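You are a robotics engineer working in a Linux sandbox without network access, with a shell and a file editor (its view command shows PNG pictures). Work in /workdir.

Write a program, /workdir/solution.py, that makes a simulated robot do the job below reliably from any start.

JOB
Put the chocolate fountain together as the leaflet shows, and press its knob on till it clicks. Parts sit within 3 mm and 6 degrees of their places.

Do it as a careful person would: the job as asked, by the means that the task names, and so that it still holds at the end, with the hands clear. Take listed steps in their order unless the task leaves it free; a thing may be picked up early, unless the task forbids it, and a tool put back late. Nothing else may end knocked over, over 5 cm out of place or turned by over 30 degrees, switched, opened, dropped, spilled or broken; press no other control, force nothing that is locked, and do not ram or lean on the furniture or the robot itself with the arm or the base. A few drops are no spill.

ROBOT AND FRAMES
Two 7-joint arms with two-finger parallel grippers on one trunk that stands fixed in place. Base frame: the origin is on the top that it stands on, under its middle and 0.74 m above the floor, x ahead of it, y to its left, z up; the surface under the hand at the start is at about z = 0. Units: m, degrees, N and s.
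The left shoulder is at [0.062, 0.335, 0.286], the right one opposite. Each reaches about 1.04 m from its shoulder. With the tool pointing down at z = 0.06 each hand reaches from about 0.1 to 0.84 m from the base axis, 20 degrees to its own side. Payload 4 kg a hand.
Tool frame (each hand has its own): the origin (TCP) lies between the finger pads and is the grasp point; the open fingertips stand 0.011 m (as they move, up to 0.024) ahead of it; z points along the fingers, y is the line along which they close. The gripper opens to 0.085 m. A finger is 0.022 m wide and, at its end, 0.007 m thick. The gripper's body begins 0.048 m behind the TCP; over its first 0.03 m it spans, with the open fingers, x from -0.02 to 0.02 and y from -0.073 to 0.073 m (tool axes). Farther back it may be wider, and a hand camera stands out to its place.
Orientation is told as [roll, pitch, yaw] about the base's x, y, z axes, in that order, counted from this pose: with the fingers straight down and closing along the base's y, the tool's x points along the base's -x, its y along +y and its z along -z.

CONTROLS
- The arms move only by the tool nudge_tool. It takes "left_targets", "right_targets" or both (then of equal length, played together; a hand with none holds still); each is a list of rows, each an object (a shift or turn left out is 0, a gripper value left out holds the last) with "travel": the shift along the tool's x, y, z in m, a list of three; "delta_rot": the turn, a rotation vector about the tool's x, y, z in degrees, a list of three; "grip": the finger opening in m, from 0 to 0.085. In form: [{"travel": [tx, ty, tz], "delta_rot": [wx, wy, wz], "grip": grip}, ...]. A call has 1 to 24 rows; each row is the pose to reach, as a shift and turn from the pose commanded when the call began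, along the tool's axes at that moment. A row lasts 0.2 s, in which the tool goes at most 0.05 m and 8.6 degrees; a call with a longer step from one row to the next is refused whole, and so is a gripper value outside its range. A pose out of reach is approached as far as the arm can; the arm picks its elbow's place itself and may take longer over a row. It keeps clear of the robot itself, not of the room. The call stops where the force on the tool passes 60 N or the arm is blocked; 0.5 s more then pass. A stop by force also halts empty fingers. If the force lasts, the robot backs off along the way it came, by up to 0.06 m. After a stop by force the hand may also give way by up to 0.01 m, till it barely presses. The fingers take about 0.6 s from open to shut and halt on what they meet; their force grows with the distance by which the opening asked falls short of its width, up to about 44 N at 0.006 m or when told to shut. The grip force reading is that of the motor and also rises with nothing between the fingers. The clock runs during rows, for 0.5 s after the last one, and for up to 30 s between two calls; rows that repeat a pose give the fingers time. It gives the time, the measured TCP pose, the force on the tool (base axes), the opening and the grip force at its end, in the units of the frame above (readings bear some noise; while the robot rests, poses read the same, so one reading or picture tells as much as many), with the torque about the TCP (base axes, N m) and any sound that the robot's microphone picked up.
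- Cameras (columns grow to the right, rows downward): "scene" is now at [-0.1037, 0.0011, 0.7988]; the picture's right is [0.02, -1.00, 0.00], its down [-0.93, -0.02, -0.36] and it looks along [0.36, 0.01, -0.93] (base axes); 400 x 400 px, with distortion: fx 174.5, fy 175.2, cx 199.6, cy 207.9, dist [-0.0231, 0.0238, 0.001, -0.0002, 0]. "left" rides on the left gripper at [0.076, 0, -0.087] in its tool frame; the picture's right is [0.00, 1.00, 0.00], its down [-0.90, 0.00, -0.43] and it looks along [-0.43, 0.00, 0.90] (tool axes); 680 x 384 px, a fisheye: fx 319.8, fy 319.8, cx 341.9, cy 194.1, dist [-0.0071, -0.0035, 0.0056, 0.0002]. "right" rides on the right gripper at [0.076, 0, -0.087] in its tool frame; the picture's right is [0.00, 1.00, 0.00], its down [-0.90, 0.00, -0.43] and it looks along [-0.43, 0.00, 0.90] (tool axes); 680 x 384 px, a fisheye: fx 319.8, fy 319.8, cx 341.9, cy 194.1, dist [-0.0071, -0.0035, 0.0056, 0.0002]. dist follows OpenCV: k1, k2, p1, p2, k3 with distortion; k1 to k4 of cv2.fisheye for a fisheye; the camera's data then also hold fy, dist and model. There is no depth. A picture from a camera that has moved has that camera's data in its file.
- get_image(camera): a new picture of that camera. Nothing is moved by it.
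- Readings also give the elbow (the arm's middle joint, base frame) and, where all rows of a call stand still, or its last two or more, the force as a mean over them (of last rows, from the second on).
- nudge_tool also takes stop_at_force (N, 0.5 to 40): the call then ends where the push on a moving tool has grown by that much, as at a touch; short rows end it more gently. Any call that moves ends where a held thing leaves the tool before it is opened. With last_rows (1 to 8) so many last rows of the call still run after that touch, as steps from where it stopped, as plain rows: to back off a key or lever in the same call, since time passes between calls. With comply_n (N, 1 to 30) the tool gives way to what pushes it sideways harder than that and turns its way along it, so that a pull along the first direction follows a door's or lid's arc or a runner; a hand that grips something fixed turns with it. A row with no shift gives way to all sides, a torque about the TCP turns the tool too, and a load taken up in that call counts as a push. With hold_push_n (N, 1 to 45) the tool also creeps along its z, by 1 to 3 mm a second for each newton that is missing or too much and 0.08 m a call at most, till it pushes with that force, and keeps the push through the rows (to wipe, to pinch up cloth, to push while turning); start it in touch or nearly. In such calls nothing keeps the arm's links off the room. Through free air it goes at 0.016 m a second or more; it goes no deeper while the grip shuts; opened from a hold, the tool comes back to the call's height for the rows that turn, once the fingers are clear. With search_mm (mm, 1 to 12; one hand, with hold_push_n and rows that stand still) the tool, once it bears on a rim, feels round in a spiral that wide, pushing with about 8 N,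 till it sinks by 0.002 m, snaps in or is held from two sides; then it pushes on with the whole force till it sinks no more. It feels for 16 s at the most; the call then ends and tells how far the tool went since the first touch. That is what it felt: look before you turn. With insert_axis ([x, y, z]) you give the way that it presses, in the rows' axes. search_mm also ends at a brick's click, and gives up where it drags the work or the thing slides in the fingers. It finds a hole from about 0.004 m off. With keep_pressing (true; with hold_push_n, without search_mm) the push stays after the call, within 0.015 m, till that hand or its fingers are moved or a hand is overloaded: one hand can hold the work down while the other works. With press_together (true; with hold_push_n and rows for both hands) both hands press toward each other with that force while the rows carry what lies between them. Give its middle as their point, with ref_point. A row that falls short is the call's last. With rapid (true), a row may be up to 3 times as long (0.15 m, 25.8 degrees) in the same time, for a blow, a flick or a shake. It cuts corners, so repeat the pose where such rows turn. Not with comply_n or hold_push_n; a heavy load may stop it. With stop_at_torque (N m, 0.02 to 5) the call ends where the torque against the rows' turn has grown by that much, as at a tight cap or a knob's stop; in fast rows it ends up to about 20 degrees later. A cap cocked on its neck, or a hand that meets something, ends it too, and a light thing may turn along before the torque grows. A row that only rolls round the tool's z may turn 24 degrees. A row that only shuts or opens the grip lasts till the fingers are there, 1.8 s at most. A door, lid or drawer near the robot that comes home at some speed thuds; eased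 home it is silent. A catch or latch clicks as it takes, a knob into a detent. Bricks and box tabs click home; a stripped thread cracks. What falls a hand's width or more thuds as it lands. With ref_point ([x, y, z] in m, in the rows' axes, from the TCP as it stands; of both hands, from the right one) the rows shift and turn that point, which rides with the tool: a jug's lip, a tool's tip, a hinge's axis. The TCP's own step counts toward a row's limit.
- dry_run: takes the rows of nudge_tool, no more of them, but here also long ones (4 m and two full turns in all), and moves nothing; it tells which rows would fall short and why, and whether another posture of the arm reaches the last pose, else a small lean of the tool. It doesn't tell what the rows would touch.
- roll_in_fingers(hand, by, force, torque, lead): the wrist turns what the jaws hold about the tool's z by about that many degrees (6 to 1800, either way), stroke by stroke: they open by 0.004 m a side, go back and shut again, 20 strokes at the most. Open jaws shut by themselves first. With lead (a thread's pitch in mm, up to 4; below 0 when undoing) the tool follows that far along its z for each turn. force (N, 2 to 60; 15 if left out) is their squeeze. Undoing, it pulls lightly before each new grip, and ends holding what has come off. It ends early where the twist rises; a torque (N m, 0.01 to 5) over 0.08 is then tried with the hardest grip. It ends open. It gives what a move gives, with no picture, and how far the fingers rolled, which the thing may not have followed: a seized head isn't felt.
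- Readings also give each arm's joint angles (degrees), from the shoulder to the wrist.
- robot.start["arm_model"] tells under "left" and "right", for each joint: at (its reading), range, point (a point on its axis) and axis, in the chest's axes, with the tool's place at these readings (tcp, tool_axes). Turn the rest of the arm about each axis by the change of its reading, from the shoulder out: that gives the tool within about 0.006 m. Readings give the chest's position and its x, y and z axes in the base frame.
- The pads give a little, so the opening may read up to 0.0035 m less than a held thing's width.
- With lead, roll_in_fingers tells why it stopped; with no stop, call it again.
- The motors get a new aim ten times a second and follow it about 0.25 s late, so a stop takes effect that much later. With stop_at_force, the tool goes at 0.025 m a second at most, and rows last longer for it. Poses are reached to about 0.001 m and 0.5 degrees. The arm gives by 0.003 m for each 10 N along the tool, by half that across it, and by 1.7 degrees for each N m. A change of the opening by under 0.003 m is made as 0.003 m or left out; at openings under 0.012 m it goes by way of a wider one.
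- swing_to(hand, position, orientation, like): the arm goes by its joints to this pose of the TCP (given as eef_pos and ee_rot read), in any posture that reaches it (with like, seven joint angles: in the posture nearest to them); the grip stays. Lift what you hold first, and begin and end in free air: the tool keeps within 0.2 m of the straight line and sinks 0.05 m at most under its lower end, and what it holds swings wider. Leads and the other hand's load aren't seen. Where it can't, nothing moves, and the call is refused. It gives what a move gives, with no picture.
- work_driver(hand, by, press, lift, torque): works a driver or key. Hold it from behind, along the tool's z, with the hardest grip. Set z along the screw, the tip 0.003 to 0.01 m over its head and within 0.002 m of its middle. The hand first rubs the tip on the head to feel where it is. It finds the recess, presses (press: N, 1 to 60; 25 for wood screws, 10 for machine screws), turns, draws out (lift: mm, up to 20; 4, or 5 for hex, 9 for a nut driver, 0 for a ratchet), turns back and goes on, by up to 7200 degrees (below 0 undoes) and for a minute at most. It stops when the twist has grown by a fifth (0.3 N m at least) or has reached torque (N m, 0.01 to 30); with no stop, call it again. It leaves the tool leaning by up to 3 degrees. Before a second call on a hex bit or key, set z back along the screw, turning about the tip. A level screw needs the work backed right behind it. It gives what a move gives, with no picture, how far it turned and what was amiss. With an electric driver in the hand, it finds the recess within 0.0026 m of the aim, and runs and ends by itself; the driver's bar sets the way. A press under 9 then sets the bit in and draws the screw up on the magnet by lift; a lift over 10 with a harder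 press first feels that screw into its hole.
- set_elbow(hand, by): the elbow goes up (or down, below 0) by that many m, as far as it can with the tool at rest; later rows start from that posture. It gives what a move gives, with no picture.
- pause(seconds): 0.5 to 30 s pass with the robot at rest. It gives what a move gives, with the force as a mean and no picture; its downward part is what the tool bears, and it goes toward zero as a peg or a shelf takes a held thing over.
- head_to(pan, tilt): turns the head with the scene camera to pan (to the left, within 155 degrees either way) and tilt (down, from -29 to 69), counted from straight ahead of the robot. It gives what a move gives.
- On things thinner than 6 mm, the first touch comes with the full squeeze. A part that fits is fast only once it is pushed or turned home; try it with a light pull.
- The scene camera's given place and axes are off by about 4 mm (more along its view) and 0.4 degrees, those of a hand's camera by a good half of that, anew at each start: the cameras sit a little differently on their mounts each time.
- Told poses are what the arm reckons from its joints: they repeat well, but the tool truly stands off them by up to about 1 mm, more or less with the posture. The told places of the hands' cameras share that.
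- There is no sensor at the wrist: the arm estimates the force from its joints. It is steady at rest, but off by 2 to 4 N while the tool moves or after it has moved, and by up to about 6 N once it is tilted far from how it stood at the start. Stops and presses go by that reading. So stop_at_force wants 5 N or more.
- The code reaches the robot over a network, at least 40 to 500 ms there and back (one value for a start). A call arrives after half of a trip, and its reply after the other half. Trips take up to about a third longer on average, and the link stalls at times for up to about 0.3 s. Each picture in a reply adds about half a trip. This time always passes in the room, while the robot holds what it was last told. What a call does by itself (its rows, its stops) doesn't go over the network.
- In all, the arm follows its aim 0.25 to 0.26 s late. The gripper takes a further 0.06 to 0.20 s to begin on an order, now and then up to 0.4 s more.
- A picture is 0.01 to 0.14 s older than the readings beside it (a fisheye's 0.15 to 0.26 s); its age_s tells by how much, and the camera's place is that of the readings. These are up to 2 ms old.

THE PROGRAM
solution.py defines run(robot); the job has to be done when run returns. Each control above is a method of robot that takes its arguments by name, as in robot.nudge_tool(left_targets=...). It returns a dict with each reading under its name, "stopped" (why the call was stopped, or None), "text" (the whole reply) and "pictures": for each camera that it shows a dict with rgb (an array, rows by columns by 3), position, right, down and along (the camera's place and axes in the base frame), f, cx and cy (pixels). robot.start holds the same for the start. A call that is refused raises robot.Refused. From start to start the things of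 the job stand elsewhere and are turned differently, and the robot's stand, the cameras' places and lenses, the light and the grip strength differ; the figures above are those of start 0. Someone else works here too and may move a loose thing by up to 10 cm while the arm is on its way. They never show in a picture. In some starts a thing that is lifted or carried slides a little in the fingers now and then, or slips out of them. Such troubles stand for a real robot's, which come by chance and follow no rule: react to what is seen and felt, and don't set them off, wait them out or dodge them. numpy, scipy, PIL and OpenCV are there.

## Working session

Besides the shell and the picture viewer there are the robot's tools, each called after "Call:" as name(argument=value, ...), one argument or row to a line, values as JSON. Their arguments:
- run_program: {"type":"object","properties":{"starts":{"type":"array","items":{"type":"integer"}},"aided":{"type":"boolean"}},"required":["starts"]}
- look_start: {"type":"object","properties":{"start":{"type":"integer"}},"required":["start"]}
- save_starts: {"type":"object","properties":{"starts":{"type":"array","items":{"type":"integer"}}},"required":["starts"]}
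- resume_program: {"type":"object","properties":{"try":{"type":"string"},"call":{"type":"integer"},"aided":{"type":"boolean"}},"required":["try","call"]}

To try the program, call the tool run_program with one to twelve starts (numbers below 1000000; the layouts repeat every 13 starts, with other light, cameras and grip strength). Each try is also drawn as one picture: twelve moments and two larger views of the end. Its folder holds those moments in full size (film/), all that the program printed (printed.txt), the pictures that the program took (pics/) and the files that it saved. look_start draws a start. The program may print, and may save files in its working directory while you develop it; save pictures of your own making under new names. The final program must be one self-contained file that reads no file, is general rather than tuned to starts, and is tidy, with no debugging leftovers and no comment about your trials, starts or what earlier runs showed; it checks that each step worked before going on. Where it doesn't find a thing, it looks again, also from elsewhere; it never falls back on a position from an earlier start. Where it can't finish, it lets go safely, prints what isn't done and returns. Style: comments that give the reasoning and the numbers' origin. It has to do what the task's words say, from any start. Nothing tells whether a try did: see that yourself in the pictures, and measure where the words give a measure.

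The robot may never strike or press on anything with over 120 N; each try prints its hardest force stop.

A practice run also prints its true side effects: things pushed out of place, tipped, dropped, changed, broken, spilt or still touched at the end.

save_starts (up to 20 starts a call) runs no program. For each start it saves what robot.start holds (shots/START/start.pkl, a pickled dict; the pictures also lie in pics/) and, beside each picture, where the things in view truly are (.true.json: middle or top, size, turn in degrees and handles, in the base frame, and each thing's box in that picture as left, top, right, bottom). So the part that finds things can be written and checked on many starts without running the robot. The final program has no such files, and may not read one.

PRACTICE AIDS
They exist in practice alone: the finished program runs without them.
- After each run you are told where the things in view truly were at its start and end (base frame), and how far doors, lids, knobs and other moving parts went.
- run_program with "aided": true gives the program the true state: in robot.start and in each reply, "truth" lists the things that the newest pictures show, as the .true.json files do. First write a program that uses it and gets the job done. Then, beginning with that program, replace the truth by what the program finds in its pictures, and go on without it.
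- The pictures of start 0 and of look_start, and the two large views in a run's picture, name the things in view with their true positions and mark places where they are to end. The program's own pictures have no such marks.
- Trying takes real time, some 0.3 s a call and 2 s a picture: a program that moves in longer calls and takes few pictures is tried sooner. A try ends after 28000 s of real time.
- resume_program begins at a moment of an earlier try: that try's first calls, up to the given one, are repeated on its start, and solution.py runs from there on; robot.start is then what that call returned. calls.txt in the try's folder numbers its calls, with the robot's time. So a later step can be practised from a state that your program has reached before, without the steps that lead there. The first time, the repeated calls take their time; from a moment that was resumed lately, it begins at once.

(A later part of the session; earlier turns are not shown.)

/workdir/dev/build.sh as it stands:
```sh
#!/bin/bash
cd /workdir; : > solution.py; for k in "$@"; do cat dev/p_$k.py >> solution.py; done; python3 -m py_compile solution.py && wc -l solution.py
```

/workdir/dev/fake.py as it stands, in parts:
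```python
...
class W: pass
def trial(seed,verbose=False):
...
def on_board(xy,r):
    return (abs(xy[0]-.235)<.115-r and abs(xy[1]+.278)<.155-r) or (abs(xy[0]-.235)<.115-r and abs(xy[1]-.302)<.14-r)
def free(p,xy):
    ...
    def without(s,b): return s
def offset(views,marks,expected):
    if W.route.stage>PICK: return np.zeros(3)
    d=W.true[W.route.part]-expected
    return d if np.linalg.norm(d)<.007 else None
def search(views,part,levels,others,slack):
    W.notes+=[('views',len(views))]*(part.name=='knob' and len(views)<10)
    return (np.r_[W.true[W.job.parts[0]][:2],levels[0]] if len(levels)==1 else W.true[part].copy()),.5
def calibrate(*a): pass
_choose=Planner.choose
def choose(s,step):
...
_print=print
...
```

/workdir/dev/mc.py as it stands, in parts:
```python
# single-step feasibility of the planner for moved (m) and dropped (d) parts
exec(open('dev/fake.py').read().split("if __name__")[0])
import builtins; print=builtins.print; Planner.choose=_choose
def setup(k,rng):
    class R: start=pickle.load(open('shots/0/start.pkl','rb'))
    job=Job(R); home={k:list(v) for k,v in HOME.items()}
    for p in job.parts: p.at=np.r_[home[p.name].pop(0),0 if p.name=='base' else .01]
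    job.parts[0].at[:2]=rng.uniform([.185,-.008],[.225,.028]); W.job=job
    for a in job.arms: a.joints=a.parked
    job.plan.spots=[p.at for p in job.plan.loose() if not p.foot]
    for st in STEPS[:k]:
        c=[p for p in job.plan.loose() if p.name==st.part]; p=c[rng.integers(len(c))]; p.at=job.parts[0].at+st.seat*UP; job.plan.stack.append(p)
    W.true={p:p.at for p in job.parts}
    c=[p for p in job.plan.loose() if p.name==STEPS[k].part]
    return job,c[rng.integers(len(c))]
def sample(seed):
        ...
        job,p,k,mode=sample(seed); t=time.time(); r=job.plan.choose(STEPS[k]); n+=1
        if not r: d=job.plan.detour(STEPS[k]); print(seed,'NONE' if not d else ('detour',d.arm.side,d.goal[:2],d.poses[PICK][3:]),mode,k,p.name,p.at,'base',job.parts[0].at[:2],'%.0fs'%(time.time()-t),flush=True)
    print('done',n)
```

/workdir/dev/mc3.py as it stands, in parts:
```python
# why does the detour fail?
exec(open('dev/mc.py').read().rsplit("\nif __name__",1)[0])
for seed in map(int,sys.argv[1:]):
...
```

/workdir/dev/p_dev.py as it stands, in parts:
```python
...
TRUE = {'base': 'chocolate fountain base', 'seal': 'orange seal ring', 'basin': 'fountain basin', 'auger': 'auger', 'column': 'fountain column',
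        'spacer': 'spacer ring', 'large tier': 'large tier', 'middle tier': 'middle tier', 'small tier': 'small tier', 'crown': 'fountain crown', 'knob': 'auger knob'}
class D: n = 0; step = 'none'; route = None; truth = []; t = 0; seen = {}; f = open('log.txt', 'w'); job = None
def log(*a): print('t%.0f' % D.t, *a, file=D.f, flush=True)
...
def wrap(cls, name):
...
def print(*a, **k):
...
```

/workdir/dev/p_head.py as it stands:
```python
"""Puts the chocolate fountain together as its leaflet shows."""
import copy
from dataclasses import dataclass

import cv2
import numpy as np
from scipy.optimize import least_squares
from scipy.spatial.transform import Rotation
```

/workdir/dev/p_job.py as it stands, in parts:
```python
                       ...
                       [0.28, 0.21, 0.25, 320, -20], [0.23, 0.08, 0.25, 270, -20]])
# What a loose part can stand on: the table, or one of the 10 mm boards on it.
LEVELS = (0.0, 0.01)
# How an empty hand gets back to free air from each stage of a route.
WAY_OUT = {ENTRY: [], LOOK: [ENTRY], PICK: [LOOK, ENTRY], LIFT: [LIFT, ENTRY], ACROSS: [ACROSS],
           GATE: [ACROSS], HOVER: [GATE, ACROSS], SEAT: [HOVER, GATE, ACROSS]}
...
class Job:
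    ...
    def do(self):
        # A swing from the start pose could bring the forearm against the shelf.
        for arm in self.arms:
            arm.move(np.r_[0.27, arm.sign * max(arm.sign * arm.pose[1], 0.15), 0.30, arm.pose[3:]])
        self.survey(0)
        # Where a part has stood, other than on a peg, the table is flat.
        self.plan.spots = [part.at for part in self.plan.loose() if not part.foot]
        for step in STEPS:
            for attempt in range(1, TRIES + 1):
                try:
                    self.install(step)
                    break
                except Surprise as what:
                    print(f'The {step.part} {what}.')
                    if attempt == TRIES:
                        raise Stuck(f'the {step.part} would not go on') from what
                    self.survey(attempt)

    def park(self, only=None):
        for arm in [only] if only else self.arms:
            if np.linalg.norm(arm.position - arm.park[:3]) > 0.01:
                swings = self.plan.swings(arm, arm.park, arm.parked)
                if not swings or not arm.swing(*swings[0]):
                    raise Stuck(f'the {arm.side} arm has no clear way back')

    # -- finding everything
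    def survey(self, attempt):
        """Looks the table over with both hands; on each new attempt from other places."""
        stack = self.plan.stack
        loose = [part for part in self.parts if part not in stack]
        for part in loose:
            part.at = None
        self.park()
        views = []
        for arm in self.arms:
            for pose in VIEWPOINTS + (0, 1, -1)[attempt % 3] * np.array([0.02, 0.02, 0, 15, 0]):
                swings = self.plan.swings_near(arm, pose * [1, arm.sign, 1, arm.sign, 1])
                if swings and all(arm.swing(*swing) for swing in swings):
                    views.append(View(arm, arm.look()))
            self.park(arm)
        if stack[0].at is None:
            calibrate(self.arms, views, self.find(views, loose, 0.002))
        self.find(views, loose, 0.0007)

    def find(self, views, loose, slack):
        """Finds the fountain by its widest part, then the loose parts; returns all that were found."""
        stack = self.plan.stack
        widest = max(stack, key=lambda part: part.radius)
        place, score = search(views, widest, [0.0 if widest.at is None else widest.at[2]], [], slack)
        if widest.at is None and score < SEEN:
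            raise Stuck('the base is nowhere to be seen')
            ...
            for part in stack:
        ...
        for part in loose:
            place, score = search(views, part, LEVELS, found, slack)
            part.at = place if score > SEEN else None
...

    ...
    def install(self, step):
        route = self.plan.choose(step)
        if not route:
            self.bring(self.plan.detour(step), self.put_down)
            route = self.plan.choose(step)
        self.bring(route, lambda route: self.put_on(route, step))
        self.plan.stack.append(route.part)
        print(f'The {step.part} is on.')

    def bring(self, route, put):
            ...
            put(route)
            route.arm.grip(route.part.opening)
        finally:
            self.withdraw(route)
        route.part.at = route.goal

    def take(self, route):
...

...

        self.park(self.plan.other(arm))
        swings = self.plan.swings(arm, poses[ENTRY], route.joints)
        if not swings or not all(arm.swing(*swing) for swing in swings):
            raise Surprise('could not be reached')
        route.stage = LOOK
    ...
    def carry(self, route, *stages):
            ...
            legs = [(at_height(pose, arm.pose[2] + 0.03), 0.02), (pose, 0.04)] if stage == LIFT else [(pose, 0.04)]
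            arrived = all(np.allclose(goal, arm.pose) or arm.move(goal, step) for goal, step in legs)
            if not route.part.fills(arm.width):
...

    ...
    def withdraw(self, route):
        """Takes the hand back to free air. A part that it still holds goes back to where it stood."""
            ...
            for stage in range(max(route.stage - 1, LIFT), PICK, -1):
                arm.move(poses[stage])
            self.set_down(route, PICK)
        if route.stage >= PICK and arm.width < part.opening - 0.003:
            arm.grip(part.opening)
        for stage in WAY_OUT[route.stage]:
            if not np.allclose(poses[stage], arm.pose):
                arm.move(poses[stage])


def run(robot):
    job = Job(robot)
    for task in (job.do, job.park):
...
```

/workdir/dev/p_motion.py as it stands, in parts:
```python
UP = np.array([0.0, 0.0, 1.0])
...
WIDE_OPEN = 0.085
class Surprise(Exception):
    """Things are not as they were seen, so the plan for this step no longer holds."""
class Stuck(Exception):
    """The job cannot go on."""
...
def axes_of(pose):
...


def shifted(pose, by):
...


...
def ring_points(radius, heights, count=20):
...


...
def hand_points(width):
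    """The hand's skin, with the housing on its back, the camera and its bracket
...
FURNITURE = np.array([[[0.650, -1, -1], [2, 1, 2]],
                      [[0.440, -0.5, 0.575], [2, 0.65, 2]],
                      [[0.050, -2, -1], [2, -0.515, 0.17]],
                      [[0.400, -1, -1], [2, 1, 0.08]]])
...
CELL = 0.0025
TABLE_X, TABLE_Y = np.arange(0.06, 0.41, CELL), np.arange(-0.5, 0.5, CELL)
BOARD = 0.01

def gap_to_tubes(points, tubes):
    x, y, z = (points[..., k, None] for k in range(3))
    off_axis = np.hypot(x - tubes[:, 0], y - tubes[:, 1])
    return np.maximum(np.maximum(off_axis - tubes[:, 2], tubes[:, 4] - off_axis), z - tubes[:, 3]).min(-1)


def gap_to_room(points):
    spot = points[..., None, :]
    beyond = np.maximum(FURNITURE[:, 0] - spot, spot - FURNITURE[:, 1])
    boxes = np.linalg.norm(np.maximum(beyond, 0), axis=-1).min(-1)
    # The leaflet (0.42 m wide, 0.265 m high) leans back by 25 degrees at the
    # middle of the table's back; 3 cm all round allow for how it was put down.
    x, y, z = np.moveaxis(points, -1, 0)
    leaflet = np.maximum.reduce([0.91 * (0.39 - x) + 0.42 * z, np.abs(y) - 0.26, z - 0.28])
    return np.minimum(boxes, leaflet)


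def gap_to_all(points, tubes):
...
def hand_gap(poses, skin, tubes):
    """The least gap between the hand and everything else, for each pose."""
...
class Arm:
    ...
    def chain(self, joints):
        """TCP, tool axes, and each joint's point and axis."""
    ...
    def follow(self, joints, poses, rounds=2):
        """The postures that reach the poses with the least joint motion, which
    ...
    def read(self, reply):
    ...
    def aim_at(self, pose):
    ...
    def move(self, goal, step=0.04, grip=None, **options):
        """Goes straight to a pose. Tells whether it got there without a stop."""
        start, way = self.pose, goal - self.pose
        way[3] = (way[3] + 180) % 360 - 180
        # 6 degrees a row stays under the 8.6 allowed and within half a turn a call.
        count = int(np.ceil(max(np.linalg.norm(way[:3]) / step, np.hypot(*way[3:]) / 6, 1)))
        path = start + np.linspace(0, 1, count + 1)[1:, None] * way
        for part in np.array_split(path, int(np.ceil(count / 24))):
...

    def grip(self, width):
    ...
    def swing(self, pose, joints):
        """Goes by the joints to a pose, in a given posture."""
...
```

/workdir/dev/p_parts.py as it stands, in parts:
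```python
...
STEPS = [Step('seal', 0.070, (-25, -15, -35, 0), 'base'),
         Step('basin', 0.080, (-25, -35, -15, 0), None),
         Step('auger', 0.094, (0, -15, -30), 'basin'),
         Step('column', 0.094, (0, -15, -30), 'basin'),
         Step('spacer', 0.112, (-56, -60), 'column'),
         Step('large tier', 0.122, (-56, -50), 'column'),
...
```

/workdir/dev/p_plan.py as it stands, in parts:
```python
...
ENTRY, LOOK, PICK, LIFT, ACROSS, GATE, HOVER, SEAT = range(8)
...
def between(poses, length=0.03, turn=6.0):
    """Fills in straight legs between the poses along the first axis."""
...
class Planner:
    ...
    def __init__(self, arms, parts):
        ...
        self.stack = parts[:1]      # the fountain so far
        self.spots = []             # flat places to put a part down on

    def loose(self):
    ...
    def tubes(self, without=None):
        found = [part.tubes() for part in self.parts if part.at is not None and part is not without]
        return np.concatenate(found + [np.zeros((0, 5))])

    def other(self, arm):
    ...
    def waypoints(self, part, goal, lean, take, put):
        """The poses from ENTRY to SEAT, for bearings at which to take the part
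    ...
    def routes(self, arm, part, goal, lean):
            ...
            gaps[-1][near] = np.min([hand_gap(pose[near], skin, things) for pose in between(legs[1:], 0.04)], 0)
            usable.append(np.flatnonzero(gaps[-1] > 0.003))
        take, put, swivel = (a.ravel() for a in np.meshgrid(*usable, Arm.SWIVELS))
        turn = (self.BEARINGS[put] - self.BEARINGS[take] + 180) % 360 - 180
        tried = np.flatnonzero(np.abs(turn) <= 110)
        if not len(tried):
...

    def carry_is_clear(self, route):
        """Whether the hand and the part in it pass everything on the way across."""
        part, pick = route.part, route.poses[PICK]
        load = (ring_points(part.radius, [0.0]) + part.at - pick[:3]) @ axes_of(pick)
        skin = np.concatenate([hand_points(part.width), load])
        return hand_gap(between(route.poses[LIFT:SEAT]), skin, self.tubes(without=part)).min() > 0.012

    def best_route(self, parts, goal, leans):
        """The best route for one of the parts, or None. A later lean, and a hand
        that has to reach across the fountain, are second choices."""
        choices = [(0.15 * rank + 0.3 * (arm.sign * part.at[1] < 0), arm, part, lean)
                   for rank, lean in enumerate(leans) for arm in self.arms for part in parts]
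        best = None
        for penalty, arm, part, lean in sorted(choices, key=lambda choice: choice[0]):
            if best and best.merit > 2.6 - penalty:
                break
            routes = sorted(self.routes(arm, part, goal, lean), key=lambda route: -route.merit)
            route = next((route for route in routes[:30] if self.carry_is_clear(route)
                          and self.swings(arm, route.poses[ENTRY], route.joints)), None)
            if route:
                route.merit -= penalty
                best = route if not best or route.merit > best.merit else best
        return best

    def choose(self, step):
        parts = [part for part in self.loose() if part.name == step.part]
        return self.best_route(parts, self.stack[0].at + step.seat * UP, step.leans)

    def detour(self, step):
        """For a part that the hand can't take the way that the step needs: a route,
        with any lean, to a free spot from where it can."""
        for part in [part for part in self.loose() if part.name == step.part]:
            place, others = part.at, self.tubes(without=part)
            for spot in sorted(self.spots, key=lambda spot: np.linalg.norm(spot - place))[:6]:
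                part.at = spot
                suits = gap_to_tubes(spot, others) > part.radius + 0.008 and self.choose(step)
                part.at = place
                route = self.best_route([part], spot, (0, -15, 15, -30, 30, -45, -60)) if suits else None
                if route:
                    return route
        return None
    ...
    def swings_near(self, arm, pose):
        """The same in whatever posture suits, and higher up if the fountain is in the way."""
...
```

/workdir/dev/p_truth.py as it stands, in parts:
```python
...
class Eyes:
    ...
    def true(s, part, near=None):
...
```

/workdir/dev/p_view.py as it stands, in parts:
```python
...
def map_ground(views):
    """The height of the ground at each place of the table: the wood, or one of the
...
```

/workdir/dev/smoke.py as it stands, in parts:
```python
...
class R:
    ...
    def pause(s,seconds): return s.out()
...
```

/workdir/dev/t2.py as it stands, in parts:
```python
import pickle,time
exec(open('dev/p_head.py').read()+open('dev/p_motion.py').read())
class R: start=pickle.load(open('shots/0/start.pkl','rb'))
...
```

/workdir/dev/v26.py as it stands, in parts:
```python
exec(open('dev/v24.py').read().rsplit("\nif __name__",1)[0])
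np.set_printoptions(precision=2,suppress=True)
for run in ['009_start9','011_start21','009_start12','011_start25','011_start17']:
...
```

```bash
cd /workdir; python3 - <<'EOF'
s=open('dev/p_plan.py').read()
s=s.replace("        self.spots = []             # flat places to put a part down on\n","        self.ground = None          # its height at each place of the table\n")
a=s.index("    def carry_is_clear(")
s=s[:a]+'''    def carry_is_clear(self, route):
        """Whether the hand and the part in it pass everything on the way across,
        by 12 mm or by nearly as much as at the way's ends."""
        part, pick = route.part, route.poses[PICK]
        load = (ring_points(part.radius, [0.0]) + part.at - pick[:3]) @ axes_of(pick)
        skin = np.concatenate([hand_points(part.width), load])
        gaps = hand_gap(between(route.poses[LIFT:SEAT], 0.02), skin, self.tubes(without=part))
        return gaps.min() > np.clip(0.8 * min(gaps[0], gaps[-1]), 0.001, 0.012)

    def best_route(self, parts, goal, leans):
        """The best route for one of the parts, or None. A later lean, and a hand
        that has to reach across the fountain, are second choices."""
        choices = [(0.15 * rank + 0.3 * (arm.sign * part.at[1] < 0), arm, part, lean)
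                   for rank, lean in enumerate(leans) for arm in self.arms for part in parts]
        best = None
        for penalty, arm, part, lean in sorted(choices, key=lambda choice: choice[0]):
            if best and best.merit > 2.6 - penalty:
                break
            routes = sorted(self.routes(arm, part, goal, lean), key=lambda route: -route.merit)
            clear = itertools.islice(filter(self.carry_is_clear, routes[:40]), 8)
            route = next((route for route in clear if self.way(arm, route.poses[ENTRY], route.joints)), None)
            if route:
                route.merit -= penalty
                best = route if not best or route.merit > best.merit else best
        return best

    def choose(self, step):
        parts = [part for part in self.loose() if part.name == step.part]
        return self.best_route(parts, self.stack[0].at + step.seat * UP, step.leans)

    def spots(self, part):
        """Flat places to put a part down on, 4 cm apart; those with the most room round them, and near ones, first."""
        def disc(radius):
            return cv2.getStructuringElement(cv2.MORPH_ELLIPSE, (1 + 2 * int(radius / CELL),) * 2)

        flat = ((cv2.erode(self.ground, disc(0.6 * part.radius + 0.01)) > 0)
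                | (cv2.dilate(self.ground, disc(part.radius + 0.01)) == 0))
        spots = np.stack([*np.meshgrid(TABLE_X, TABLE_Y), self.ground], -1)[8::16, 8::16][flat[8::16, 8::16]]
        room = gap_to_all(spots, self.tubes(without=part)) - part.radius
        rank = np.linalg.norm(spots - part.at, axis=1) - 4 * np.minimum(room, 0.03 + part.height / 2)
        return [spots[k] for k in np.argsort(rank) if room[k] > 0.008]

    def helps(self, step, part, spot):
        """Whether the step would have a route if that part stood on that spot."""
        place, part.at = part.at, spot
        route = self.choose(step)
        part.at = place
        return bool(route)

    def detour(self, step):
        """For a step that has no route: one, with any lean, that first sets its part
        down on a free spot, or else a part that stands in the hand's way."""
        wanted = [part for part in self.loose() if part.name == step.part]
        near = [part for part in self.loose() if part not in wanted and self.helps(step, part, None)]
        for part in wanted + near:
            spots = (spot for spot in self.spots(part)[:24] if self.helps(step, part, spot))
            for spot in itertools.islice(spots, 4):
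                route = self.best_route([part], spot, (0, -15, 15, -30, 30, -45, -60))
                if route:
                    return route
        return None

    # -- ways for an empty hand

    def swing_is_clear(self, arm, start, goal):
        """A swing turns all joints evenly. The hand gets 2 cm of room on it, also
        over parts that may stand anywhere."""
        path = np.linspace(start, goal, 2 + int(np.abs(goal - start).max() / 4))
        things = self.tubes()
        floor = 0.03 + max([0.03] + [part.height for part in self.parts if part.at is None])
        tcp, tool, _, _ = arm.chain(path)
        points = tcp[:, None] + hand_points(WIDE_OPEN)[::4] @ np.swapaxes(tool, 1, 2)
        return (points[..., 2].min() > floor and gap_to_all(points, things).min() > 0.02
                and arm.ease(path[1:], things, self.other(arm).parked_outline).min() > 0)

    def lifts(self, arm, pose, joints):
        """A pose, and those straight over it that the arm can rise to, each with its posture."""
        for _ in range(4):
            yield pose, joints
            pose = shifted(pose, 0.06 * UP)
            joints = arm.follow(joints[None], pose[None], 4)[0]
            if arm.ease(joints[None], self.tubes(), self.other(arm).parked_outline, pose[None])[0] <= 0:
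                return

    def way(self, arm, pose, joints):
        """The legs that take the hand to a pose in a given posture, or none: up as
        far as needed, a swing (or two, by way of its parking place), and down again.
        A leg is a pose, and the posture if it is swung to."""
        for (start, first), (goal, last) in itertools.product(self.lifts(arm, arm.pose, arm.joints),
                                                              self.lifts(arm, pose, joints)):
            for swings in ([(goal, last)], [(arm.park, arm.parked), (goal, last)]):
                postures = [first] + [posture for _, posture in swings]
                if all(self.swing_is_clear(arm, a, b) for a, b in zip(postures, postures[1:])):
                    return [(start, None), *swings, (pose, None)]
        return []

    def way_near(self, arm, pose):
        """The same in whatever posture suits, and to a higher pose if the fountain is too near."""
        for rise in (0.0, 0.05, 0.10):
            poses = np.tile(shifted(pose, rise * UP), (len(Arm.SWIVELS), 1))
            joints = arm.postures(poses, np.array(Arm.SWIVELS))
            ease = arm.ease(joints, self.tubes(), self.other(arm).parked_outline, poses)
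            for k in np.argsort(np.abs(joints - arm.joints).max(1) / 300 - ease):
                fits = ease[k] > 0 and self.swing_is_clear(arm, joints[k], joints[k])
                way = self.way(arm, poses[k], joints[k]) if fits else []
                if way:
                    return way
        return []
'''
open('dev/p_plan.py','w').write(s)
s=open('dev/p_head.py').read().replace("import copy\n","import copy\nimport itertools\n"); open('dev/p_head.py','w').write(s)
s=open('dev/p_motion.py').read()
s+='''
    def travel(self, way):
        """Follows a planned way; tells whether there was one and the hand got to its end."""
        return bool(way) and all(self.move(pose) if joints is None else self.swing(pose, joints)
                                 for pose, joints in way)
'''
s=s.replace('''        way[3] = (way[3] + 180) % 360 - 180
        # 6 degrees''','''        way[3] = (way[3] + 180) % 360 - 180
        if np.allclose(way, 0) and grip is None:
            return True
        # 6 degrees''')
open('dev/p_motion.py','w').write(s)
s=open('dev/p_job.py').read()
s=s.replace('''# What a loose part can stand on: the table, or one of the 10 mm boards on it.
LEVELS = (0.0, 0.01)
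''','')
s=s.replace('''        # Where a part has stood, other than on a peg, the table is flat.
        self.plan.spots = [part.at for part in self.plan.loose() if not part.foot]
''','')
s=s.replace('''            if np.linalg.norm(arm.position - arm.park[:3]) > 0.01:
                swings = self.plan.swings(arm, arm.park, arm.parked)
                if not swings or not arm.swing(*swings[0]):
                    raise Stuck(f'the {arm.side} arm has no clear way back')
''','''            away = np.linalg.norm(arm.position - arm.park[:3]) > 0.01
            if away and not arm.travel(self.plan.way(arm, arm.park, arm.parked)):
                raise Stuck(f'the {arm.side} arm has no clear way back')
''')
s=s.replace('''                swings = self.plan.swings_near(arm, pose * [1, arm.sign, 1, arm.sign, 1])
                if swings and all(arm.swing(*swing) for swing in swings):
''','''                if arm.travel(self.plan.way_near(arm, pose * [1, arm.sign, 1, arm.sign, 1])):
''')
s=s.replace('''        if stack[0].at is None:
            calibrate(''','''        if stack[0].at is None:
            self.plan.ground = map_ground(views)
            calibrate(''')
s=s.replace('''        place, score = search(views, widest, [0.0 if widest.at is None else widest.at[2]], [], slack)
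''','''        level = np.full(ground.shape, 0.0 if widest.at is None else widest.at[2])
        place, score = search(views, widest, level, [], slack)
''').replace('''        stack = self.plan.stack
        widest''','''        stack, ground = self.plan.stack, self.plan.ground
        widest''').replace("search(views, part, LEVELS, found","search(views, part, ground, found")
s=s.replace('''        swings = self.plan.swings(arm, poses[ENTRY], route.joints)
        if not swings or not all(arm.swing(*swing) for swing in swings):
''','''        if not arm.travel(self.plan.way(arm, poses[ENTRY], route.joints)):
''')
s=s.replace("all(np.allclose(goal, arm.pose) or arm.move(goal, step) for goal, step in legs)","all(arm.move(goal, step) for goal, step in legs)")
s=s.replace('''            if not np.allclose(poses[stage], arm.pose):
                arm.move(poses[stage])
''','''            arm.move(poses[stage])
''')
open('dev/p_job.py','w').write(s)
s=open('dev/mc.py').read()
s=s.replace("    job.plan.spots=[p.at for p in job.plan.loose() if not p.foot]\n","    job.plan.ground=map_ground(0)\n    for a in job.arms: a.aim_at(a.park)\n").replace('.split("if __name__")[0]','.rsplit("\\nif __name__",1)[0]')
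s=s.replace("('detour',d.arm.side,d.goal[:2],d.poses[PICK][3:])","'%s %s->%s %s'%(d.arm.side[0],d.part.name,d.goal[:2],d.poses[PICK][4])").replace(",'base',job.parts[0].at[:2]","")
open('dev/mc.py','w').write(s)
s=open('dev/fake.py').read()
s=s.replace("abs(xy[1]-.302)<.14-r","abs(xy[1]-.302)<.155-r")
s=s.replace("def calibrate(*a): pass","def calibrate(*a): pass\ndef map_ground(v): return np.array([[.01*on_board((x,y),0) for x in TABLE_X] for y in TABLE_Y])")
s=s.replace("(np.r_[W.true[W.job.parts[0]][:2],levels[0]] if len(levels)==1 else","(np.r_[W.true[W.job.parts[0]][:2],levels[0,0]] if not others else")
open('dev/fake.py','w').write(s)
EOF
export OMP_NUM_THREADS=1 OPENBLAS_NUM_THREADS=1; time (timeout 560 python3 dev/mc.py 140 160 100 34 56 > /tmp/a.txt 2>&1 & timeout 560 python3 dev/mc.py 76 114 132 232 18 > /tmp/b.txt 2>&1; wait); cat /tmp/a.txt /tmp/b.txt
```

```text
140 l column->[0.08 0.16] -15.0 m 0 seal [0.166 0.253 0.01 ] 98s
160 l column->[0.08 0.16] -15.0 m 0 seal [0.184 0.242 0.01 ] 88s
100 NONE m 0 seal [0.134 0.293 0.01 ] 57s
34 r spacer->[ 0.16 -0.16] -60.0 d 8 spacer [ 0.158 -0.103  0.   ] 24s
56 l spacer->[ 0.2  -0.16] 0.0 d 8 spacer [ 0.184 -0.132  0.01 ] 18s
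done 5
76 l spacer->[ 0.16 -0.16] 15.0 d 8 spacer [ 0.154 -0.078  0.   ] 17s
114 r spacer->[ 0.2  -0.16] -60.0 d 8 spacer [ 0.184 -0.131  0.01 ] 28s
232 NONE d 8 spacer [ 0.152 -0.098  0.   ] 67s
done 5
real	4m45.839s
user	5m52.408s
sys	0m49.463s
```

```bash
cd /workdir; python3 - <<'EOF'
s=open('dev/p_plan.py').read()
s=s.replace('''            usable.append(np.flatnonzero(gaps[-1] > 0.003))
''','''            usable.append(np.flatnonzero(gaps[-1] > 0.003))
            if not len(usable[-1]):
                return []
''')
s=s.replace('''        spots = np.stack([*np.meshgrid(TABLE_X, TABLE_Y), self.ground], -1)[8::16, 8::16][flat[8::16, 8::16]]
''','''        # Nearer to the robot than the boards' edge, the cameras see a part badly.
        some = np.s_[8::16, 40::16]
        spots = np.stack([*np.meshgrid(TABLE_X, TABLE_Y), self.ground], -1)[some][flat[some]]
''')
s=s.replace('''        near = [part for part in self.loose() if part not in wanted and self.helps(step, part, None)]
''','''        near = [part for part in self.loose() if part not in wanted and self.helps(step, part, None)]
''')
open('dev/p_plan.py','w').write(s)
EOF
cat > dev/map2.py <<'EOF'
exec(open('dev/mc.py').read().rsplit("\nif __name__",1)[0])
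rng=np.random.default_rng(0); job,p=setup(0,rng); pl=job.plan; job.parts[0].at[:2]=(.2,.012)
by={q.name:q for q in job.parts}; keep={n:by[n].at for n in('column','basin','auger')}
for xy in [(.134,.293),(.13,.285),(.142,.28),(.145,.27),(.135,.275)]:
    p.at=np.r_[xy,.01]; out=[]
    for gone in [(),('column',),('basin',),('column','basin'),('column','basin','auger')]:
        for n in keep: by[n].at=None if n in gone else keep[n]
        r=pl.choose(STEPS[0]); d=r or pl.best_route([p],np.array([.16,.19,.01]),(0,-15,15,-30,30,-45,-60))
        out.append('%s:%s'%(''.join(g[0] for g in gone),'direct' if r else 'detour%d'%d.poses[2][4] if d else '-'))
    print(xy,out,flush=True)
import cProfile,pstats
job,p,k,mode=sample(140); cProfile.run('d=job.plan.detour(STEPS[k])','/tmp/prof'); print(d.part.name,d.goal); pstats.Stats('/tmp/prof').sort_stats('cumtime').print_stats(14)
EOF
export OMP_NUM_THREADS=1 OPENBLAS_NUM_THREADS=1; python3 dev/map2.py | cut -c1-150 | grep -v "^$"
```

```text
(0.134, 0.293) [':-', 'c:-', 'b:-', 'cb:detour-45', 'cba:detour-45']
(0.13, 0.285) [':-', 'c:-', 'b:-', 'cb:detour-45', 'cba:detour-45']
(0.142, 0.28) [':-', 'c:-', 'b:direct', 'cb:direct', 'cba:direct']
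(0.145, 0.27) [':-', 'c:-', 'b:direct', 'cb:direct', 'cba:direct']
(0.135, 0.275) [':-', 'c:-', 'b:-', 'cb:direct', 'cba:direct']
column [0.32 0.12 0.  ]
Sun Dec 27 00:57:59 2026    /tmp/prof
         3692463 function calls in 52.796 seconds
   Ordered by: cumulative time
   List reduced from 189 to 14 due to restriction <14>
   ncalls  tottime  percall  cumtime  percall filename:lineno(function)
        1    0.000    0.000   52.796   52.796 {built-in method builtins.exec}
        1    0.000    0.000   52.796   52.796 <string>:1(<module>)
        1    0.000    0.000   52.796   52.796 <string>:629(detour)
       24    0.007    0.000   52.769    2.199 <string>:587(best_route)
     4069    0.692    0.000   44.386    0.011 <string>:136(gap_to_all)
       19    0.000    0.000   42.760    2.251 <string>:622(helps)
       19    0.001    0.000   42.759    2.250 <string>:604(choose)
      204    0.060    0.000   39.067    0.192 <string>:548(routes)
     1102    0.750    0.001   35.075    0.032 <string>:140(hand_gap)
        7    0.000    0.000   29.414    4.202 <string>:635(<genexpr>)
     4069   23.895    0.006   27.317    0.007 <string>:119(gap_to_tubes)
     4069    9.043    0.002   16.377    0.004 <string>:125(gap_to_room)
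      204    0.000    0.000   13.693    0.067 {built-in method builtins.next}
      222    0.001    0.000   13.693    0.062 <string>:598(<genexpr>)
```

```bash
cd /workdir; python3 - <<'EOF'
s=open('dev/p_motion.py').read()
a=s.index("def gap_to_tubes("); b=s.index("    # The leaflet (0.42")
s=s[:a]+'''def gap_to_tubes(points, tubes):
    x, y, z = np.float32(np.moveaxis(points, -1, 0), order='C')
    gap = np.full(x.shape, 1, np.float32)
    for axis_x, axis_y, outer, top, inner in np.float32(tubes):
        off_axis = np.sqrt((x - axis_x) ** 2 + (y - axis_y) ** 2)
        gap = np.minimum(gap, np.maximum(np.maximum(off_axis - outer, inner - off_axis), z - top))
    return gap


def gap_to_room(points):
    x, y, z = np.float32(np.moveaxis(points, -1, 0), order='C')
    boxes = [np.sqrt(sum((along - along.clip(*ends)) ** 2 for along, ends in zip((x, y, z), box.T)))
             for box in np.float32(FURNITURE)]
'''+s[b:]
s=s.replace("    x, y, z = np.moveaxis(points, -1, 0)\n    leaflet","    leaflet").replace("return np.minimum(boxes, leaflet)","return np.minimum.reduce(boxes + [leaflet])")
s=s.replace("np.float32(np.moveaxis(points, -1, 0), order='C')","np.ascontiguousarray(np.moveaxis(points, -1, 0), np.float32)")
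open('dev/p_motion.py','w').write(s)
s=open('dev/p_plan.py').read()
a=s.index("    def detour("); b=s.index("    # -- ways for an empty hand")
s=s[:a]+'''    def detours(self, step):
        """For a step that has no route: parts to move first, each with the spots to try.
        Its own part comes first, then a neighbour that stands in the hand's way.
        If no one move is enough, the neighbours are set farther off one by one."""
        wanted = [part for part in self.loose() if part.name == step.part]
        if not wanted:
            return

        def gap(part, place):
            return np.linalg.norm(place - wanted[0].at) - part.radius

        near = [part for part in self.loose() if part not in wanted and gap(part, part.at) < 0.13]
        near.sort(key=lambda part: gap(part, part.at) - part.height / 2)
        for part in wanted + near:
            if part in wanted or self.helps(step, part, None):
                yield part, (spot for spot in self.spots(part)[:24] if self.helps(step, part, spot))
        for part in near:
            yield part, (spot for spot in self.spots(part) if gap(part, spot) > gap(part, part.at) + 0.03)

    def detour(self, step):
        for part, spots in self.detours(step):
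            for spot in itertools.islice(spots, 4):
                route = self.best_route([part], spot, (0, -15, 15, -30, 30, -45, -60))
                if route:
                    return route
        return None

'''+s[b:]
open('dev/p_plan.py','w').write(s)
s=open('dev/p_job.py').read()
s=s.replace('''        route = self.plan.choose(step)
        if not route:
            self.bring(self.plan.detour(step), self.put_down)
            route = self.plan.choose(step)
''','''        route = self.plan.choose(step)
        for _ in range(4):
            if not route:
                self.bring(self.plan.detour(step), self.put_down)
                route = self.plan.choose(step)
''')
open('dev/p_job.py','w').write(s)
s=open('dev/mc.py').read()
a=s.index("        if not r: d=")
s=s[:a]+'''        if not r:
            at=p.at; out=[]
            for _ in range(4):
                d=job.plan.detour(STEPS[k])
                if not d: break
                out.append('%s %s->%s %d'%(d.arm.side[0],d.part.name,d.goal[:2],d.poses[PICK][4])); d.part.at=d.goal
                d.arm.joints=d.joints
                q=d.joints[None]
                for pose in between(np.concatenate([d.poses,d.poses[[HOVER]]])): q=d.arm.follow(q,pose[None])
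                d.arm.joints=q[0]; d.arm.aim_at(pose); out+=[] if job.plan.way(d.arm,d.arm.park,d.arm.parked) else ['NOWAYBACK']
                d.arm.joints=d.arm.parked; d.arm.aim_at(d.arm.park)
                r=job.plan.choose(STEPS[k])
                if r: break
            print(seed,'ok' if r else 'NONE',mode,k,p.name,at[:2],*out,'%.0fs'%(time.time()-t),flush=True)
    print('done',n)
'''
open('dev/mc.py','w').write(s)
EOF
export OMP_NUM_THREADS=1 OPENBLAS_NUM_THREADS=1; time (timeout 570 python3 dev/mc.py 0 120 > /tmp/a.txt 2>&1 & timeout 570 python3 dev/mc.py 120 240 > /tmp/b.txt 2>&1; wait); cat /tmp/a.txt /tmp/b.txt
```

```text
0 ok m 0 seal [0.178 0.199] r seal->[0.16 0.2 ] 30 6s
7 ok m 9 small tier [ 0.317 -0.387] r small tier->[ 0.28 -0.4 ] -15 4s
20 ok m 0 seal [0.183 0.195] r seal->[0.16 0.2 ] 30 5s
34 ok d 8 spacer [ 0.158 -0.103] r spacer->[ 0.16 -0.16] -60 5s
43 ok m 5 large tier [ 0.247 -0.168] r large tier->[ 0.24 -0.2 ] -15 1s
45 ok m 7 middle tier [ 0.319 -0.397] r middle tier->[ 0.28 -0.2 ] -15 2s
46 ok m 8 spacer [ 0.23  -0.252] r spacer->[ 0.28 -0.24] -15 2s
56 ok d 8 spacer [ 0.184 -0.132] l spacer->[ 0.2  -0.16] 0 NOWAYBACK 3s
60 ok m 0 seal [0.179 0.196] r seal->[0.16 0.2 ] 30 5s
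76 ok d 8 spacer [ 0.154 -0.078] l spacer->[ 0.16 -0.16] 15 NOWAYBACK 2s
93 ok d 5 large tier [ 0.324 -0.164] r large tier->[ 0.28 -0.2 ] -15 1s
100 ok m 0 seal [0.134 0.293] l basin->[0.28 0.36] -30 l seal->[0.16 0.28] -45 8s
114 ok d 8 spacer [ 0.184 -0.131] r spacer->[ 0.2  -0.16] -60 3s
117 ok d 9 small tier [ 0.231 -0.139] r small tier->[ 0.28 -0.16] -15 3s
118 ok d 10 crown [ 0.206 -0.097] r crown->[ 0.2  -0.16] -60 3s
done 120
120 ok m 0 seal [0.171 0.242] r seal->[0.16 0.24] 30 4s
140 ok m 0 seal [0.166 0.253] l column->[0.32 0.12] 0 10s
160 ok m 0 seal [0.184 0.242] l column->[0.24 0.2 ] 0 12s
232 NONE d 8 spacer [ 0.152 -0.098] 9s
done 120
real	1m59.672s
user	3m48.938s
sys	0m1.169s
```

```bash
cd /workdir; python3 - <<'EOF'
s=open('dev/p_plan.py').read()
s=s.replace('''        self.ground = None          # its height at each place of the table
''','''        self.ground = None          # its height at each place of the table
        self.pegs = np.zeros((0, 5))
''').replace("return np.concatenate(found + [np.zeros((0, 5))])","return np.concatenate(found + [self.pegs])")
open('dev/p_plan.py','w').write(s)
s=open('dev/p_job.py').read()
s=s.replace('''        self.survey(0)
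''','''        self.survey(0)
        # The long parts wait on pegs, 26 mm high, which stay in the way once they are bare.
        pegs = [[*part.at[:2], 0.013, BOARD + 0.026, 0] for part in self.plan.loose() if part.foot]
        self.plan.pegs = np.reshape(pegs, (-1, 5))
''')
s=s.replace('''            route.arm.grip(route.part.opening)
        finally:
            self.withdraw(route)
        route.part.at = route.goal
''','''            route.arm.grip(route.part.opening)
            route.part.at = route.goal
        finally:
            self.withdraw(route)
''')
s=s.replace('''        for stage in WAY_OUT[route.stage]:
            arm.move(poses[stage])
''','''        for stage in WAY_OUT[route.stage]:
            arm.move(poses[stage])
        # A hand that has reached far across may have no way home but the one it came by.
        if route.stage >= ACROSS and not self.plan.way(arm, arm.park, arm.parked):
            arm.move(poses[LIFT])
            arm.move(poses[ENTRY])
''')
open('dev/p_job.py','w').write(s)
EOF
cat > dev/p_drop.py <<'EOF'
# test hook: opens the fingers at a random point of the first carry of some steps
class X: rng = None; done = set(); which = None; at = None
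@wrap(Job, 'take')
def _(old, s, r):
    if X.rng is None:
        X.rng = np.random.default_rng(int(abs(s.arms[0].robot.start['left_eef_pos'][0]) * 1e5 + abs(s.arms[1].robot.start['right_eef_pos'][1]) * 1e4))
        X.which = DROPS[X.rng.integers(len(DROPS))]; log('DROPS', X.which)
    old(s, r); k = len(s.plan.stack) - 1
    if k in X.which and k not in X.done and r.part.name == STEPS[k].part:
        X.done.add(k); P = r.poses[PICK:SEAT]; L = np.r_[0, np.cumsum(np.linalg.norm(np.diff(P[:, :3], axis=0), axis=1))]
        d = X.rng.uniform(0.03, L[-1] - .02); j = np.searchsorted(L, d); pose = P[j - 1] + (P[j] - P[j - 1]) * (d - L[j - 1]) / (L[j] - L[j - 1])
        s.carry(r, *range(LIFT, PICK + j)); r.stage = PICK + j; r.arm.move(pose)
        r.arm.grip(min(r.part.width + .008, .085)); r.arm.read(r.arm.robot.pause(seconds=2)); r.arm.grip(0)
        log('DROPPED', r.part.name, 'at', (pose[:3] - P[0, :3] + r.part.at) * 1000); X.at = r.part
        raise Surprise('was let go')
@wrap(Job, 'survey')
def _(old, s, *a):
    old(s, *a)
    if X.at:
        c = {str([round(v, 3) for v in x['centre']]) + str({k: v for k, v in x.items() if k in ('tilt', 'yaw', 'axis', 'up')}) for x in D.seen.get(TRUE[X.at.name], [])}
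        log('LANDED', X.at.name, *c); X.at = None
EOF
echo "DROPS = [(0, 1, 2, 3), (3, 4, 5), (4, 5, 6, 7, 11), (8, 9, 10, 11), (2, 11), (7, 9, 10, 11)]" > dev/p_which.py
python3 - <<'EOF'
import pickle,glob
d=pickle.load(open(sorted(glob.glob('/workdir/runs/010_start9/shot_*survey*'))[-7],'rb'))
print([x for x in d['truth'] if x['name'] in('auger',)])
EOF
export OMP_NUM_THREADS=1 OPENBLAS_NUM_THREADS=1; dev/build.sh head motion parts plan view job dev && time python3 dev/smoke.py 2>&1 | tail -5; python3 dev/fake.py 0 3
```

```text
[{'name': 'auger', 'centre': [0.222, 0.279, 0.021], 'size': [0.022, 0.022, 0.19], 'yaw': -133.0, 'tilt': 90, 'foot_top_z': [0.006, 0.036]}]
1271 solution.py
calls ok 68
real	0m27.979s
user	0m27.811s
sys	0m0.128s
Traceback (most recent call last):
  File "/workdir/dev/fake.py", line 74, in <module>
    try: trial(seed); res='ok'
         ~~~~~^^^^^^
  File "/workdir/dev/fake.py", line 16, in trial
    job.do(); job.park()
    ~~~~~~^^
  File "<string>", line 980, in do
  File "<string>", line 1042, in install
  File "<string>", line 1052, in bring
  File "<string>", line 1042, in <lambda>
  File "<string>", line 1161, in put_on
  File "<string>", line 1119, in aim
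TypeError: offset() got an unexpected keyword argument 'least'
```

```bash
cd /workdir; sed -i 's/^def offset(views,marks,expected):/def offset(views,marks,expected,*a,**k):/' dev/fake.py; export OMP_NUM_THREADS=1 OPENBLAS_NUM_THREADS=1; (timeout 500 python3 dev/fake.py 0 10 > /tmp/a.txt 2>&1 & timeout 500 python3 dev/fake.py 10 20 > /tmp/b.txt 2>&1; wait); cat /tmp/a.txt /tmp/b.txt | sed 's/array//g' | cut -c1-200; dev/build.sh head motion parts plan view job dev which drop
```

```text
Traceback (most recent call last):
  File "<string>", line 980, in do
  File "<string>", line 1042, in install
  File "<string>", line 1050, in bring
  File "<string>", line 1083, in take
  File "<string>", line 1066, in seen_off
Surprise: is no longer where it was

During handling of the above exception, another exception occurred:

Traceback (most recent call last):
  File "/workdir/dev/fake.py", line 74, in <module>
    try: trial(seed); res='ok'
         ~~~~~^^^^^^
  File "/workdir/dev/fake.py", line 16, in trial
    job.do(); job.park()
    ~~~~~~^^
  File "<string>", line 986, in do
  File "<string>", line 1012, in survey
  File "<string>", line 1023, in find
  File "<string>", line 862, in settle
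  File "<string>", line 852, in match
  File "<string>", line 814, in evidence
AttributeError: 'View' object has no attribute 'picture'
Traceback (most recent call last):
  File "<string>", line 980, in do
  File "<string>", line 1042, in install
  File "<string>", line 1050, in bring
  File "<string>", line 1083, in take
  File "<string>", line 1066, in seen_off
Surprise: is no longer where it was

During handling of the above exception, another exception occurred:

Traceback (most recent call last):
  File "/workdir/dev/fake.py", line 74, in <module>
    try: trial(seed); res='ok'
         ~~~~~^^^^^^
  File "/workdir/dev/fake.py", line 16, in trial
    job.do(); job.park()
    ~~~~~~^^
  File "<string>", line 986, in do
  File "<string>", line 1012, in survey
  File "<string>", line 1023, in find
  File "<string>", line 862, in settle
  File "<string>", line 852, in match
  File "<string>", line 814, in evidence
AttributeError: 'View' object has no attribute 'picture'
1293 solution.py
```

```bash
cd /workdir; sed -i 's/^def calibrate(\*a): pass/def calibrate(*a): pass\ndef settle(v,m,at,*a): return at,.5/' dev/fake.py; export OMP_NUM_THREADS=1 OPENBLAS_NUM_THREADS=1; (timeout 500 python3 dev/fake.py 0 10 > /tmp/a.txt 2>&1 & timeout 500 python3 dev/fake.py 10 20 > /tmp/b.txt 2>&1; wait); cat /tmp/a.txt /tmp/b.txt | sed 's/array//g' | cut -c1-200 | tail -30
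```

```text
0 ok worst merit 1.45 [('slip', 'seal', ([0.205, 0.122, 0.   ])), ('moved', 'large tier', ([ 0.238, -0.184,  0.01 ]))] 9s
1 ok worst merit 1.10 [('moved', 'seal', ([0.152, 0.233, 0.01 ]))] 10s
2 ok worst merit 1.45 [('moved', 'spacer', ([ 0.146, -0.22 ,  0.01 ])), ('slip', 'small tier', ([ 0.24 , -0.372,  0.01 ]))] 9s
3 ok worst merit 1.47 [('moved', 'basin', ([0.21 , 0.363, 0.01 ])), ('slip', 'small tier', ([ 0.277, -0.292,  0.01 ]))] 8s
4 ok worst merit 1.44 [('moved', 'knob', ([ 0.161, -0.24 ,  0.01 ])), ('slip', 'knob', ([ 0.144, -0.179,  0.01 ]))] 11s
5 STUCK the spacer would not go on worst merit 1.41 [('moved', 'spacer', ([ 0.179, -0.153,  0.01 ])), ('slip', 'spacer', ([ 0.178, -0.09 ,  0.   ])), 'spacer is out of sight or ', 'spacer is out of si
6 STUCK the spacer would not go on worst merit 1.37 [('slip', 'spacer', ([ 0.238, -0.099,  0.   ])), 'spacer is out of sight or ', 'spacer is out of sight or ', 'spacer is out of sight or ', 'spacer i
7 ok worst merit 1.48 [('moved', 'middle tier', ([ 0.304, -0.336,  0.01 ])), ('slip', 'small tier', ([ 0.243, -0.244,  0.01 ]))] 11s
8 ok worst merit 1.42 [('moved', 'basin', ([0.207, 0.356, 0.01 ]))] 10s
9 ok worst merit 1.46 [('moved', 'basin', ([0.215, 0.361, 0.01 ]))] 9s
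10 ok worst merit 1.49 [('moved', 'small tier', ([ 0.267, -0.344,  0.01 ])), ('slip', 'small tier', ([ 0.275, -0.217,  0.01 ]))] 8s
11 ok worst merit 1.51 [('moved', 'middle tier', ([ 0.283, -0.246,  0.01 ])), ('slip', 'middle tier', ([ 0.296, -0.216,  0.01 ]))] 9s
12 STUCK the right arm has no clear way back worst merit 0.73 [('moved', 'seal', ([0.161, 0.245, 0.01 ]))] 5s
13 ok worst merit 1.07 [('moved', 'seal', ([0.18 , 0.188, 0.01 ])), ('slip', 'small tier', ([ 0.189, -0.227,  0.01 ]))] 9s
14 ok worst merit 1.46 [('moved', 'seal', ([0.177, 0.174, 0.01 ]))] 9s
15 STUCK the spacer would not go on worst merit 1.50 [('moved', 'spacer', ([ 0.215, -0.242,  0.01 ]))] 16s
16 ok worst merit 1.46 [('slip', 'basin', ([0.203, 0.305, 0.01 ])), ('moved', 'small tier', ([ 0.259, -0.395,  0.01 ]))] 10s
17 ok worst merit 1.46 [('moved', 'spacer', ([ 0.234, -0.145,  0.01 ])), ('slip', 'spacer', ([ 0.263, -0.184,  0.01 ]))] 9s
18 ok worst merit 1.51 [('moved', 'crown', ([ 0.194, -0.404,  0.01 ]))] 9s
19 ok worst merit 1.46 [('moved', 'large tier', ([ 0.264, -0.198,  0.01 ]))] 10s
```

```bash
cd /workdir; cat > dev/fk2.py <<'EOF'
exec(open('dev/fake.py').read().rsplit("\nif __name__",1)[0])
for seed in map(int,sys.argv[1:]):
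    try: trial(seed); _print(seed,'ok'); continue
    except Stuck as e: _print('==',seed,e,len(W.job.plan.stack)-1,'base',W.job.parts[0].at)
    job=W.job; pl=job.plan; st=STEPS[len(pl.stack)-1]
    _print([(p.name,*p.at[:2].round(3).tolist()) for p in pl.loose()], [a.pose for a in job.arms])
    for p in [p for p in pl.loose() if p.name==st.part]:
        out=[]
        for lean in (0,-15,15,-30,30,-45,-56,-60):
            for arm in job.arms:
                poses=pl.waypoints(p,p.at,lean,pl.BEARINGS,pl.BEARINGS)[:LIFT]
                reach=np.linalg.norm(poses[...,:3]-arm.hand*axes_of(poses)[...,2]-arm.shoulder,axis=-1); near=(reach.min(0)>.25)&(reach.max(0)<.72)
                g=np.min([hand_gap(q,hand_points(p.opening),pl.tubes(without=p)) for q in between(poses[1:],.04)],0)
                if (g*near>.003).any(): out.append('%s%d:%d(%.0f)'%(arm.side[0],lean,(g*near>.003).sum(),1000*(g*near).max()))
        _print(p.name,p.at,out)
        for sp in [s for s in pl.spots(p)[:24] if pl.helps(st,p,s)][:2]:
            out=[]
            for lean in (0,-15,15,-30,30,-45,-60):
                for arm in job.arms:
                    rs=sorted(pl.routes(arm,p,sp,lean),key=lambda r:-r.merit)[:40]
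                    if rs: c=[r for r in rs if pl.carry_is_clear(r)]; out.append('%s%d:%d/%d/%d'%(arm.side[0],lean,len(rs),len(c),sum(bool(pl.way(arm,r.poses[ENTRY],r.joints)) for r in c[:8])))
            _print('   spot',sp,out)
EOF
export OMP_NUM_THREADS=1 OPENBLAS_NUM_THREADS=1; (python3 dev/fk2.py 5 12 > /tmp/a.txt 2>&1 & python3 dev/fk2.py 6 15 > /tmp/b.txt 2>&1; wait); cat /tmp/a.txt /tmp/b.txt | sed 's/array//g' | cut -c1-420
```

```text
== 5 the spacer would not go on 8 base [0.217 0.021 0.   ]
[('small tier', 0.227, -0.39), ('spacer', 0.178, -0.09), ('crown', 0.155, -0.353), ('knob', 0.21, -0.288)] [([  0.24,   0.42,   0.3 , 250.  ,   0.  ]), ([  0.24,  -0.42,   0.3 , 110.  ,   0.  ])]
spacer [ 0.178 -0.09   0.   ] ['l15:7(13)', 'l-30:6(20)', 'l30:6(20)', 'l-45:1(4)', 'l-56:1(3)', 'l-60:1(4)']
   spot [ 0.16 -0.16  0.01] ['l15:40/40/0']
   spot [ 0.2  -0.16  0.01] ['l15:40/40/0']
== 12 the right arm has no clear way back 0 base [0.195 0.026 0.   ]
[] [([  0.24,   0.42,   0.3 , 250.  ,   0.  ]), ([  0.16 ,   0.24 ,   0.255, 190.   ,   0.   ])]
== 6 the spacer would not go on 8 base [0.207 0.004 0.   ]
[('small tier', 0.227, -0.39), ('spacer', 0.238, -0.099), ('crown', 0.155, -0.353), ('knob', 0.21, -0.288)] [([  0.24,   0.42,   0.3 , 250.  ,   0.  ]), ([  0.24,  -0.42,   0.3 , 110.  ,   0.  ])]
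spacer [ 0.238 -0.099  0.   ] ['l15:3(9)', 'r15:3(9)', 'l-30:3(8)', 'r-30:1(3)', 'l30:3(8)', 'r30:1(3)', 'r-45:2(8)', 'r-56:2(9)', 'r-60:3(9)']
   spot [ 0.24 -0.16  0.01] ['l15:40/0/0', 'r15:40/0/0', 'l-30:32/0/0', 'r-30:31/0/0', 'l30:40/0/0', 'r30:40/0/0', 'r-45:28/0/0', 'r-60:20/0/0']
   spot [ 0.2  -0.16  0.01] ['l15:40/0/0', 'r15:32/0/0', 'l-30:24/0/0', 'r-30:18/0/0', 'l30:40/0/0', 'r30:33/0/0', 'r-45:28/0/0', 'r-60:21/0/0']
== 15 the spacer would not go on 4 base [0.213 0.021 0.   ]
[('large tier', 0.283, -0.188), ('middle tier', 0.295, -0.318), ('small tier', 0.227, -0.39), ('spacer', 0.16, -0.2), ('spacer', 0.215, -0.242), ('spacer', 0.155, -0.285), ('crown', 0.155, -0.353), ('knob', 0.21, -0.288)] [([  0.24,   0.42,   0.3 , 250.  ,   0.  ]), ([  0.218,  -0.249,   0.18 , 140.   , -56.   ])]
spacer [ 0.16 -0.2   0.01] ['l0:36(26)', 'l-15:31(29)', 'r-15:6(11)', 'l15:30(29)', 'r15:6(11)', 'l-30:21(28)', 'r-30:16(26)', 'l30:16(26)', 'r30:11(18)', 'l-45:8(26)', 'r-45:10(16)', 'l-56:2(25)', 'r-56:5(25)', 'l-60:2(22)', 'r-60:2(22)']
   spot [ 0.16 -0.2   0.01] ['l0:40/40/0', 'l-15:40/40/0', 'l15:40/40/8', 'l-30:40/40/0', 'r-30:40/40/8', 'l30:40/40/0', 'r30:40/40/8', 'l-45:40/40/0', 'r-45:40/40/8', 'l-60:2/2/0', 'r-60:2/2/0']
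   spot [0.16 0.2  0.01] ['l-45:32/0/0', 'r-45:40/0/0']
spacer [ 0.215 -0.242  0.01 ] ['l0:10(10)', 'l-15:9(11)', 'r-15:5(11)', 'l15:6(11)', 'r15:5(11)', 'l-30:4(10)', 'r-30:4(10)', 'l30:4(10)', 'r30:4(10)', 'l-45:4(10)', 'r-45:4(10)']
   spot [ 0.2  -0.24  0.01] ['l0:40/40/0', 'l-15:28/28/0', 'l15:27/27/0', 'l-30:40/40/0', 'r-30:26/26/8', 'l30:39/39/0', 'r30:40/40/8', 'r-45:11/11/8']
   spot [ 0.32 -0.08  0.  ] ['l0:40/40/0', 'l-15:40/40/0', 'r-15:40/40/8', 'l15:27/27/0', 'r15:16/16/8']
spacer [ 0.155 -0.285  0.01 ] ['l15:5(7)', 'l-30:5(6)', 'r-30:4(6)', 'l30:5(6)', 'r30:4(6)', 'l-45:4(8)', 'r-45:4(8)', 'l-56:3(4)', 'r-56:3(4)']
   spot [ 0.16 -0.28  0.01] ['l15:40/40/0', 'l-30:40/40/0', 'r-30:30/30/8', 'l30:40/40/0', 'r30:40/40/8', 'l-45:40/40/0', 'r-45:39/39/8']
   spot [ 0.32 -0.08  0.  ] ['l15:19/19/0']
```

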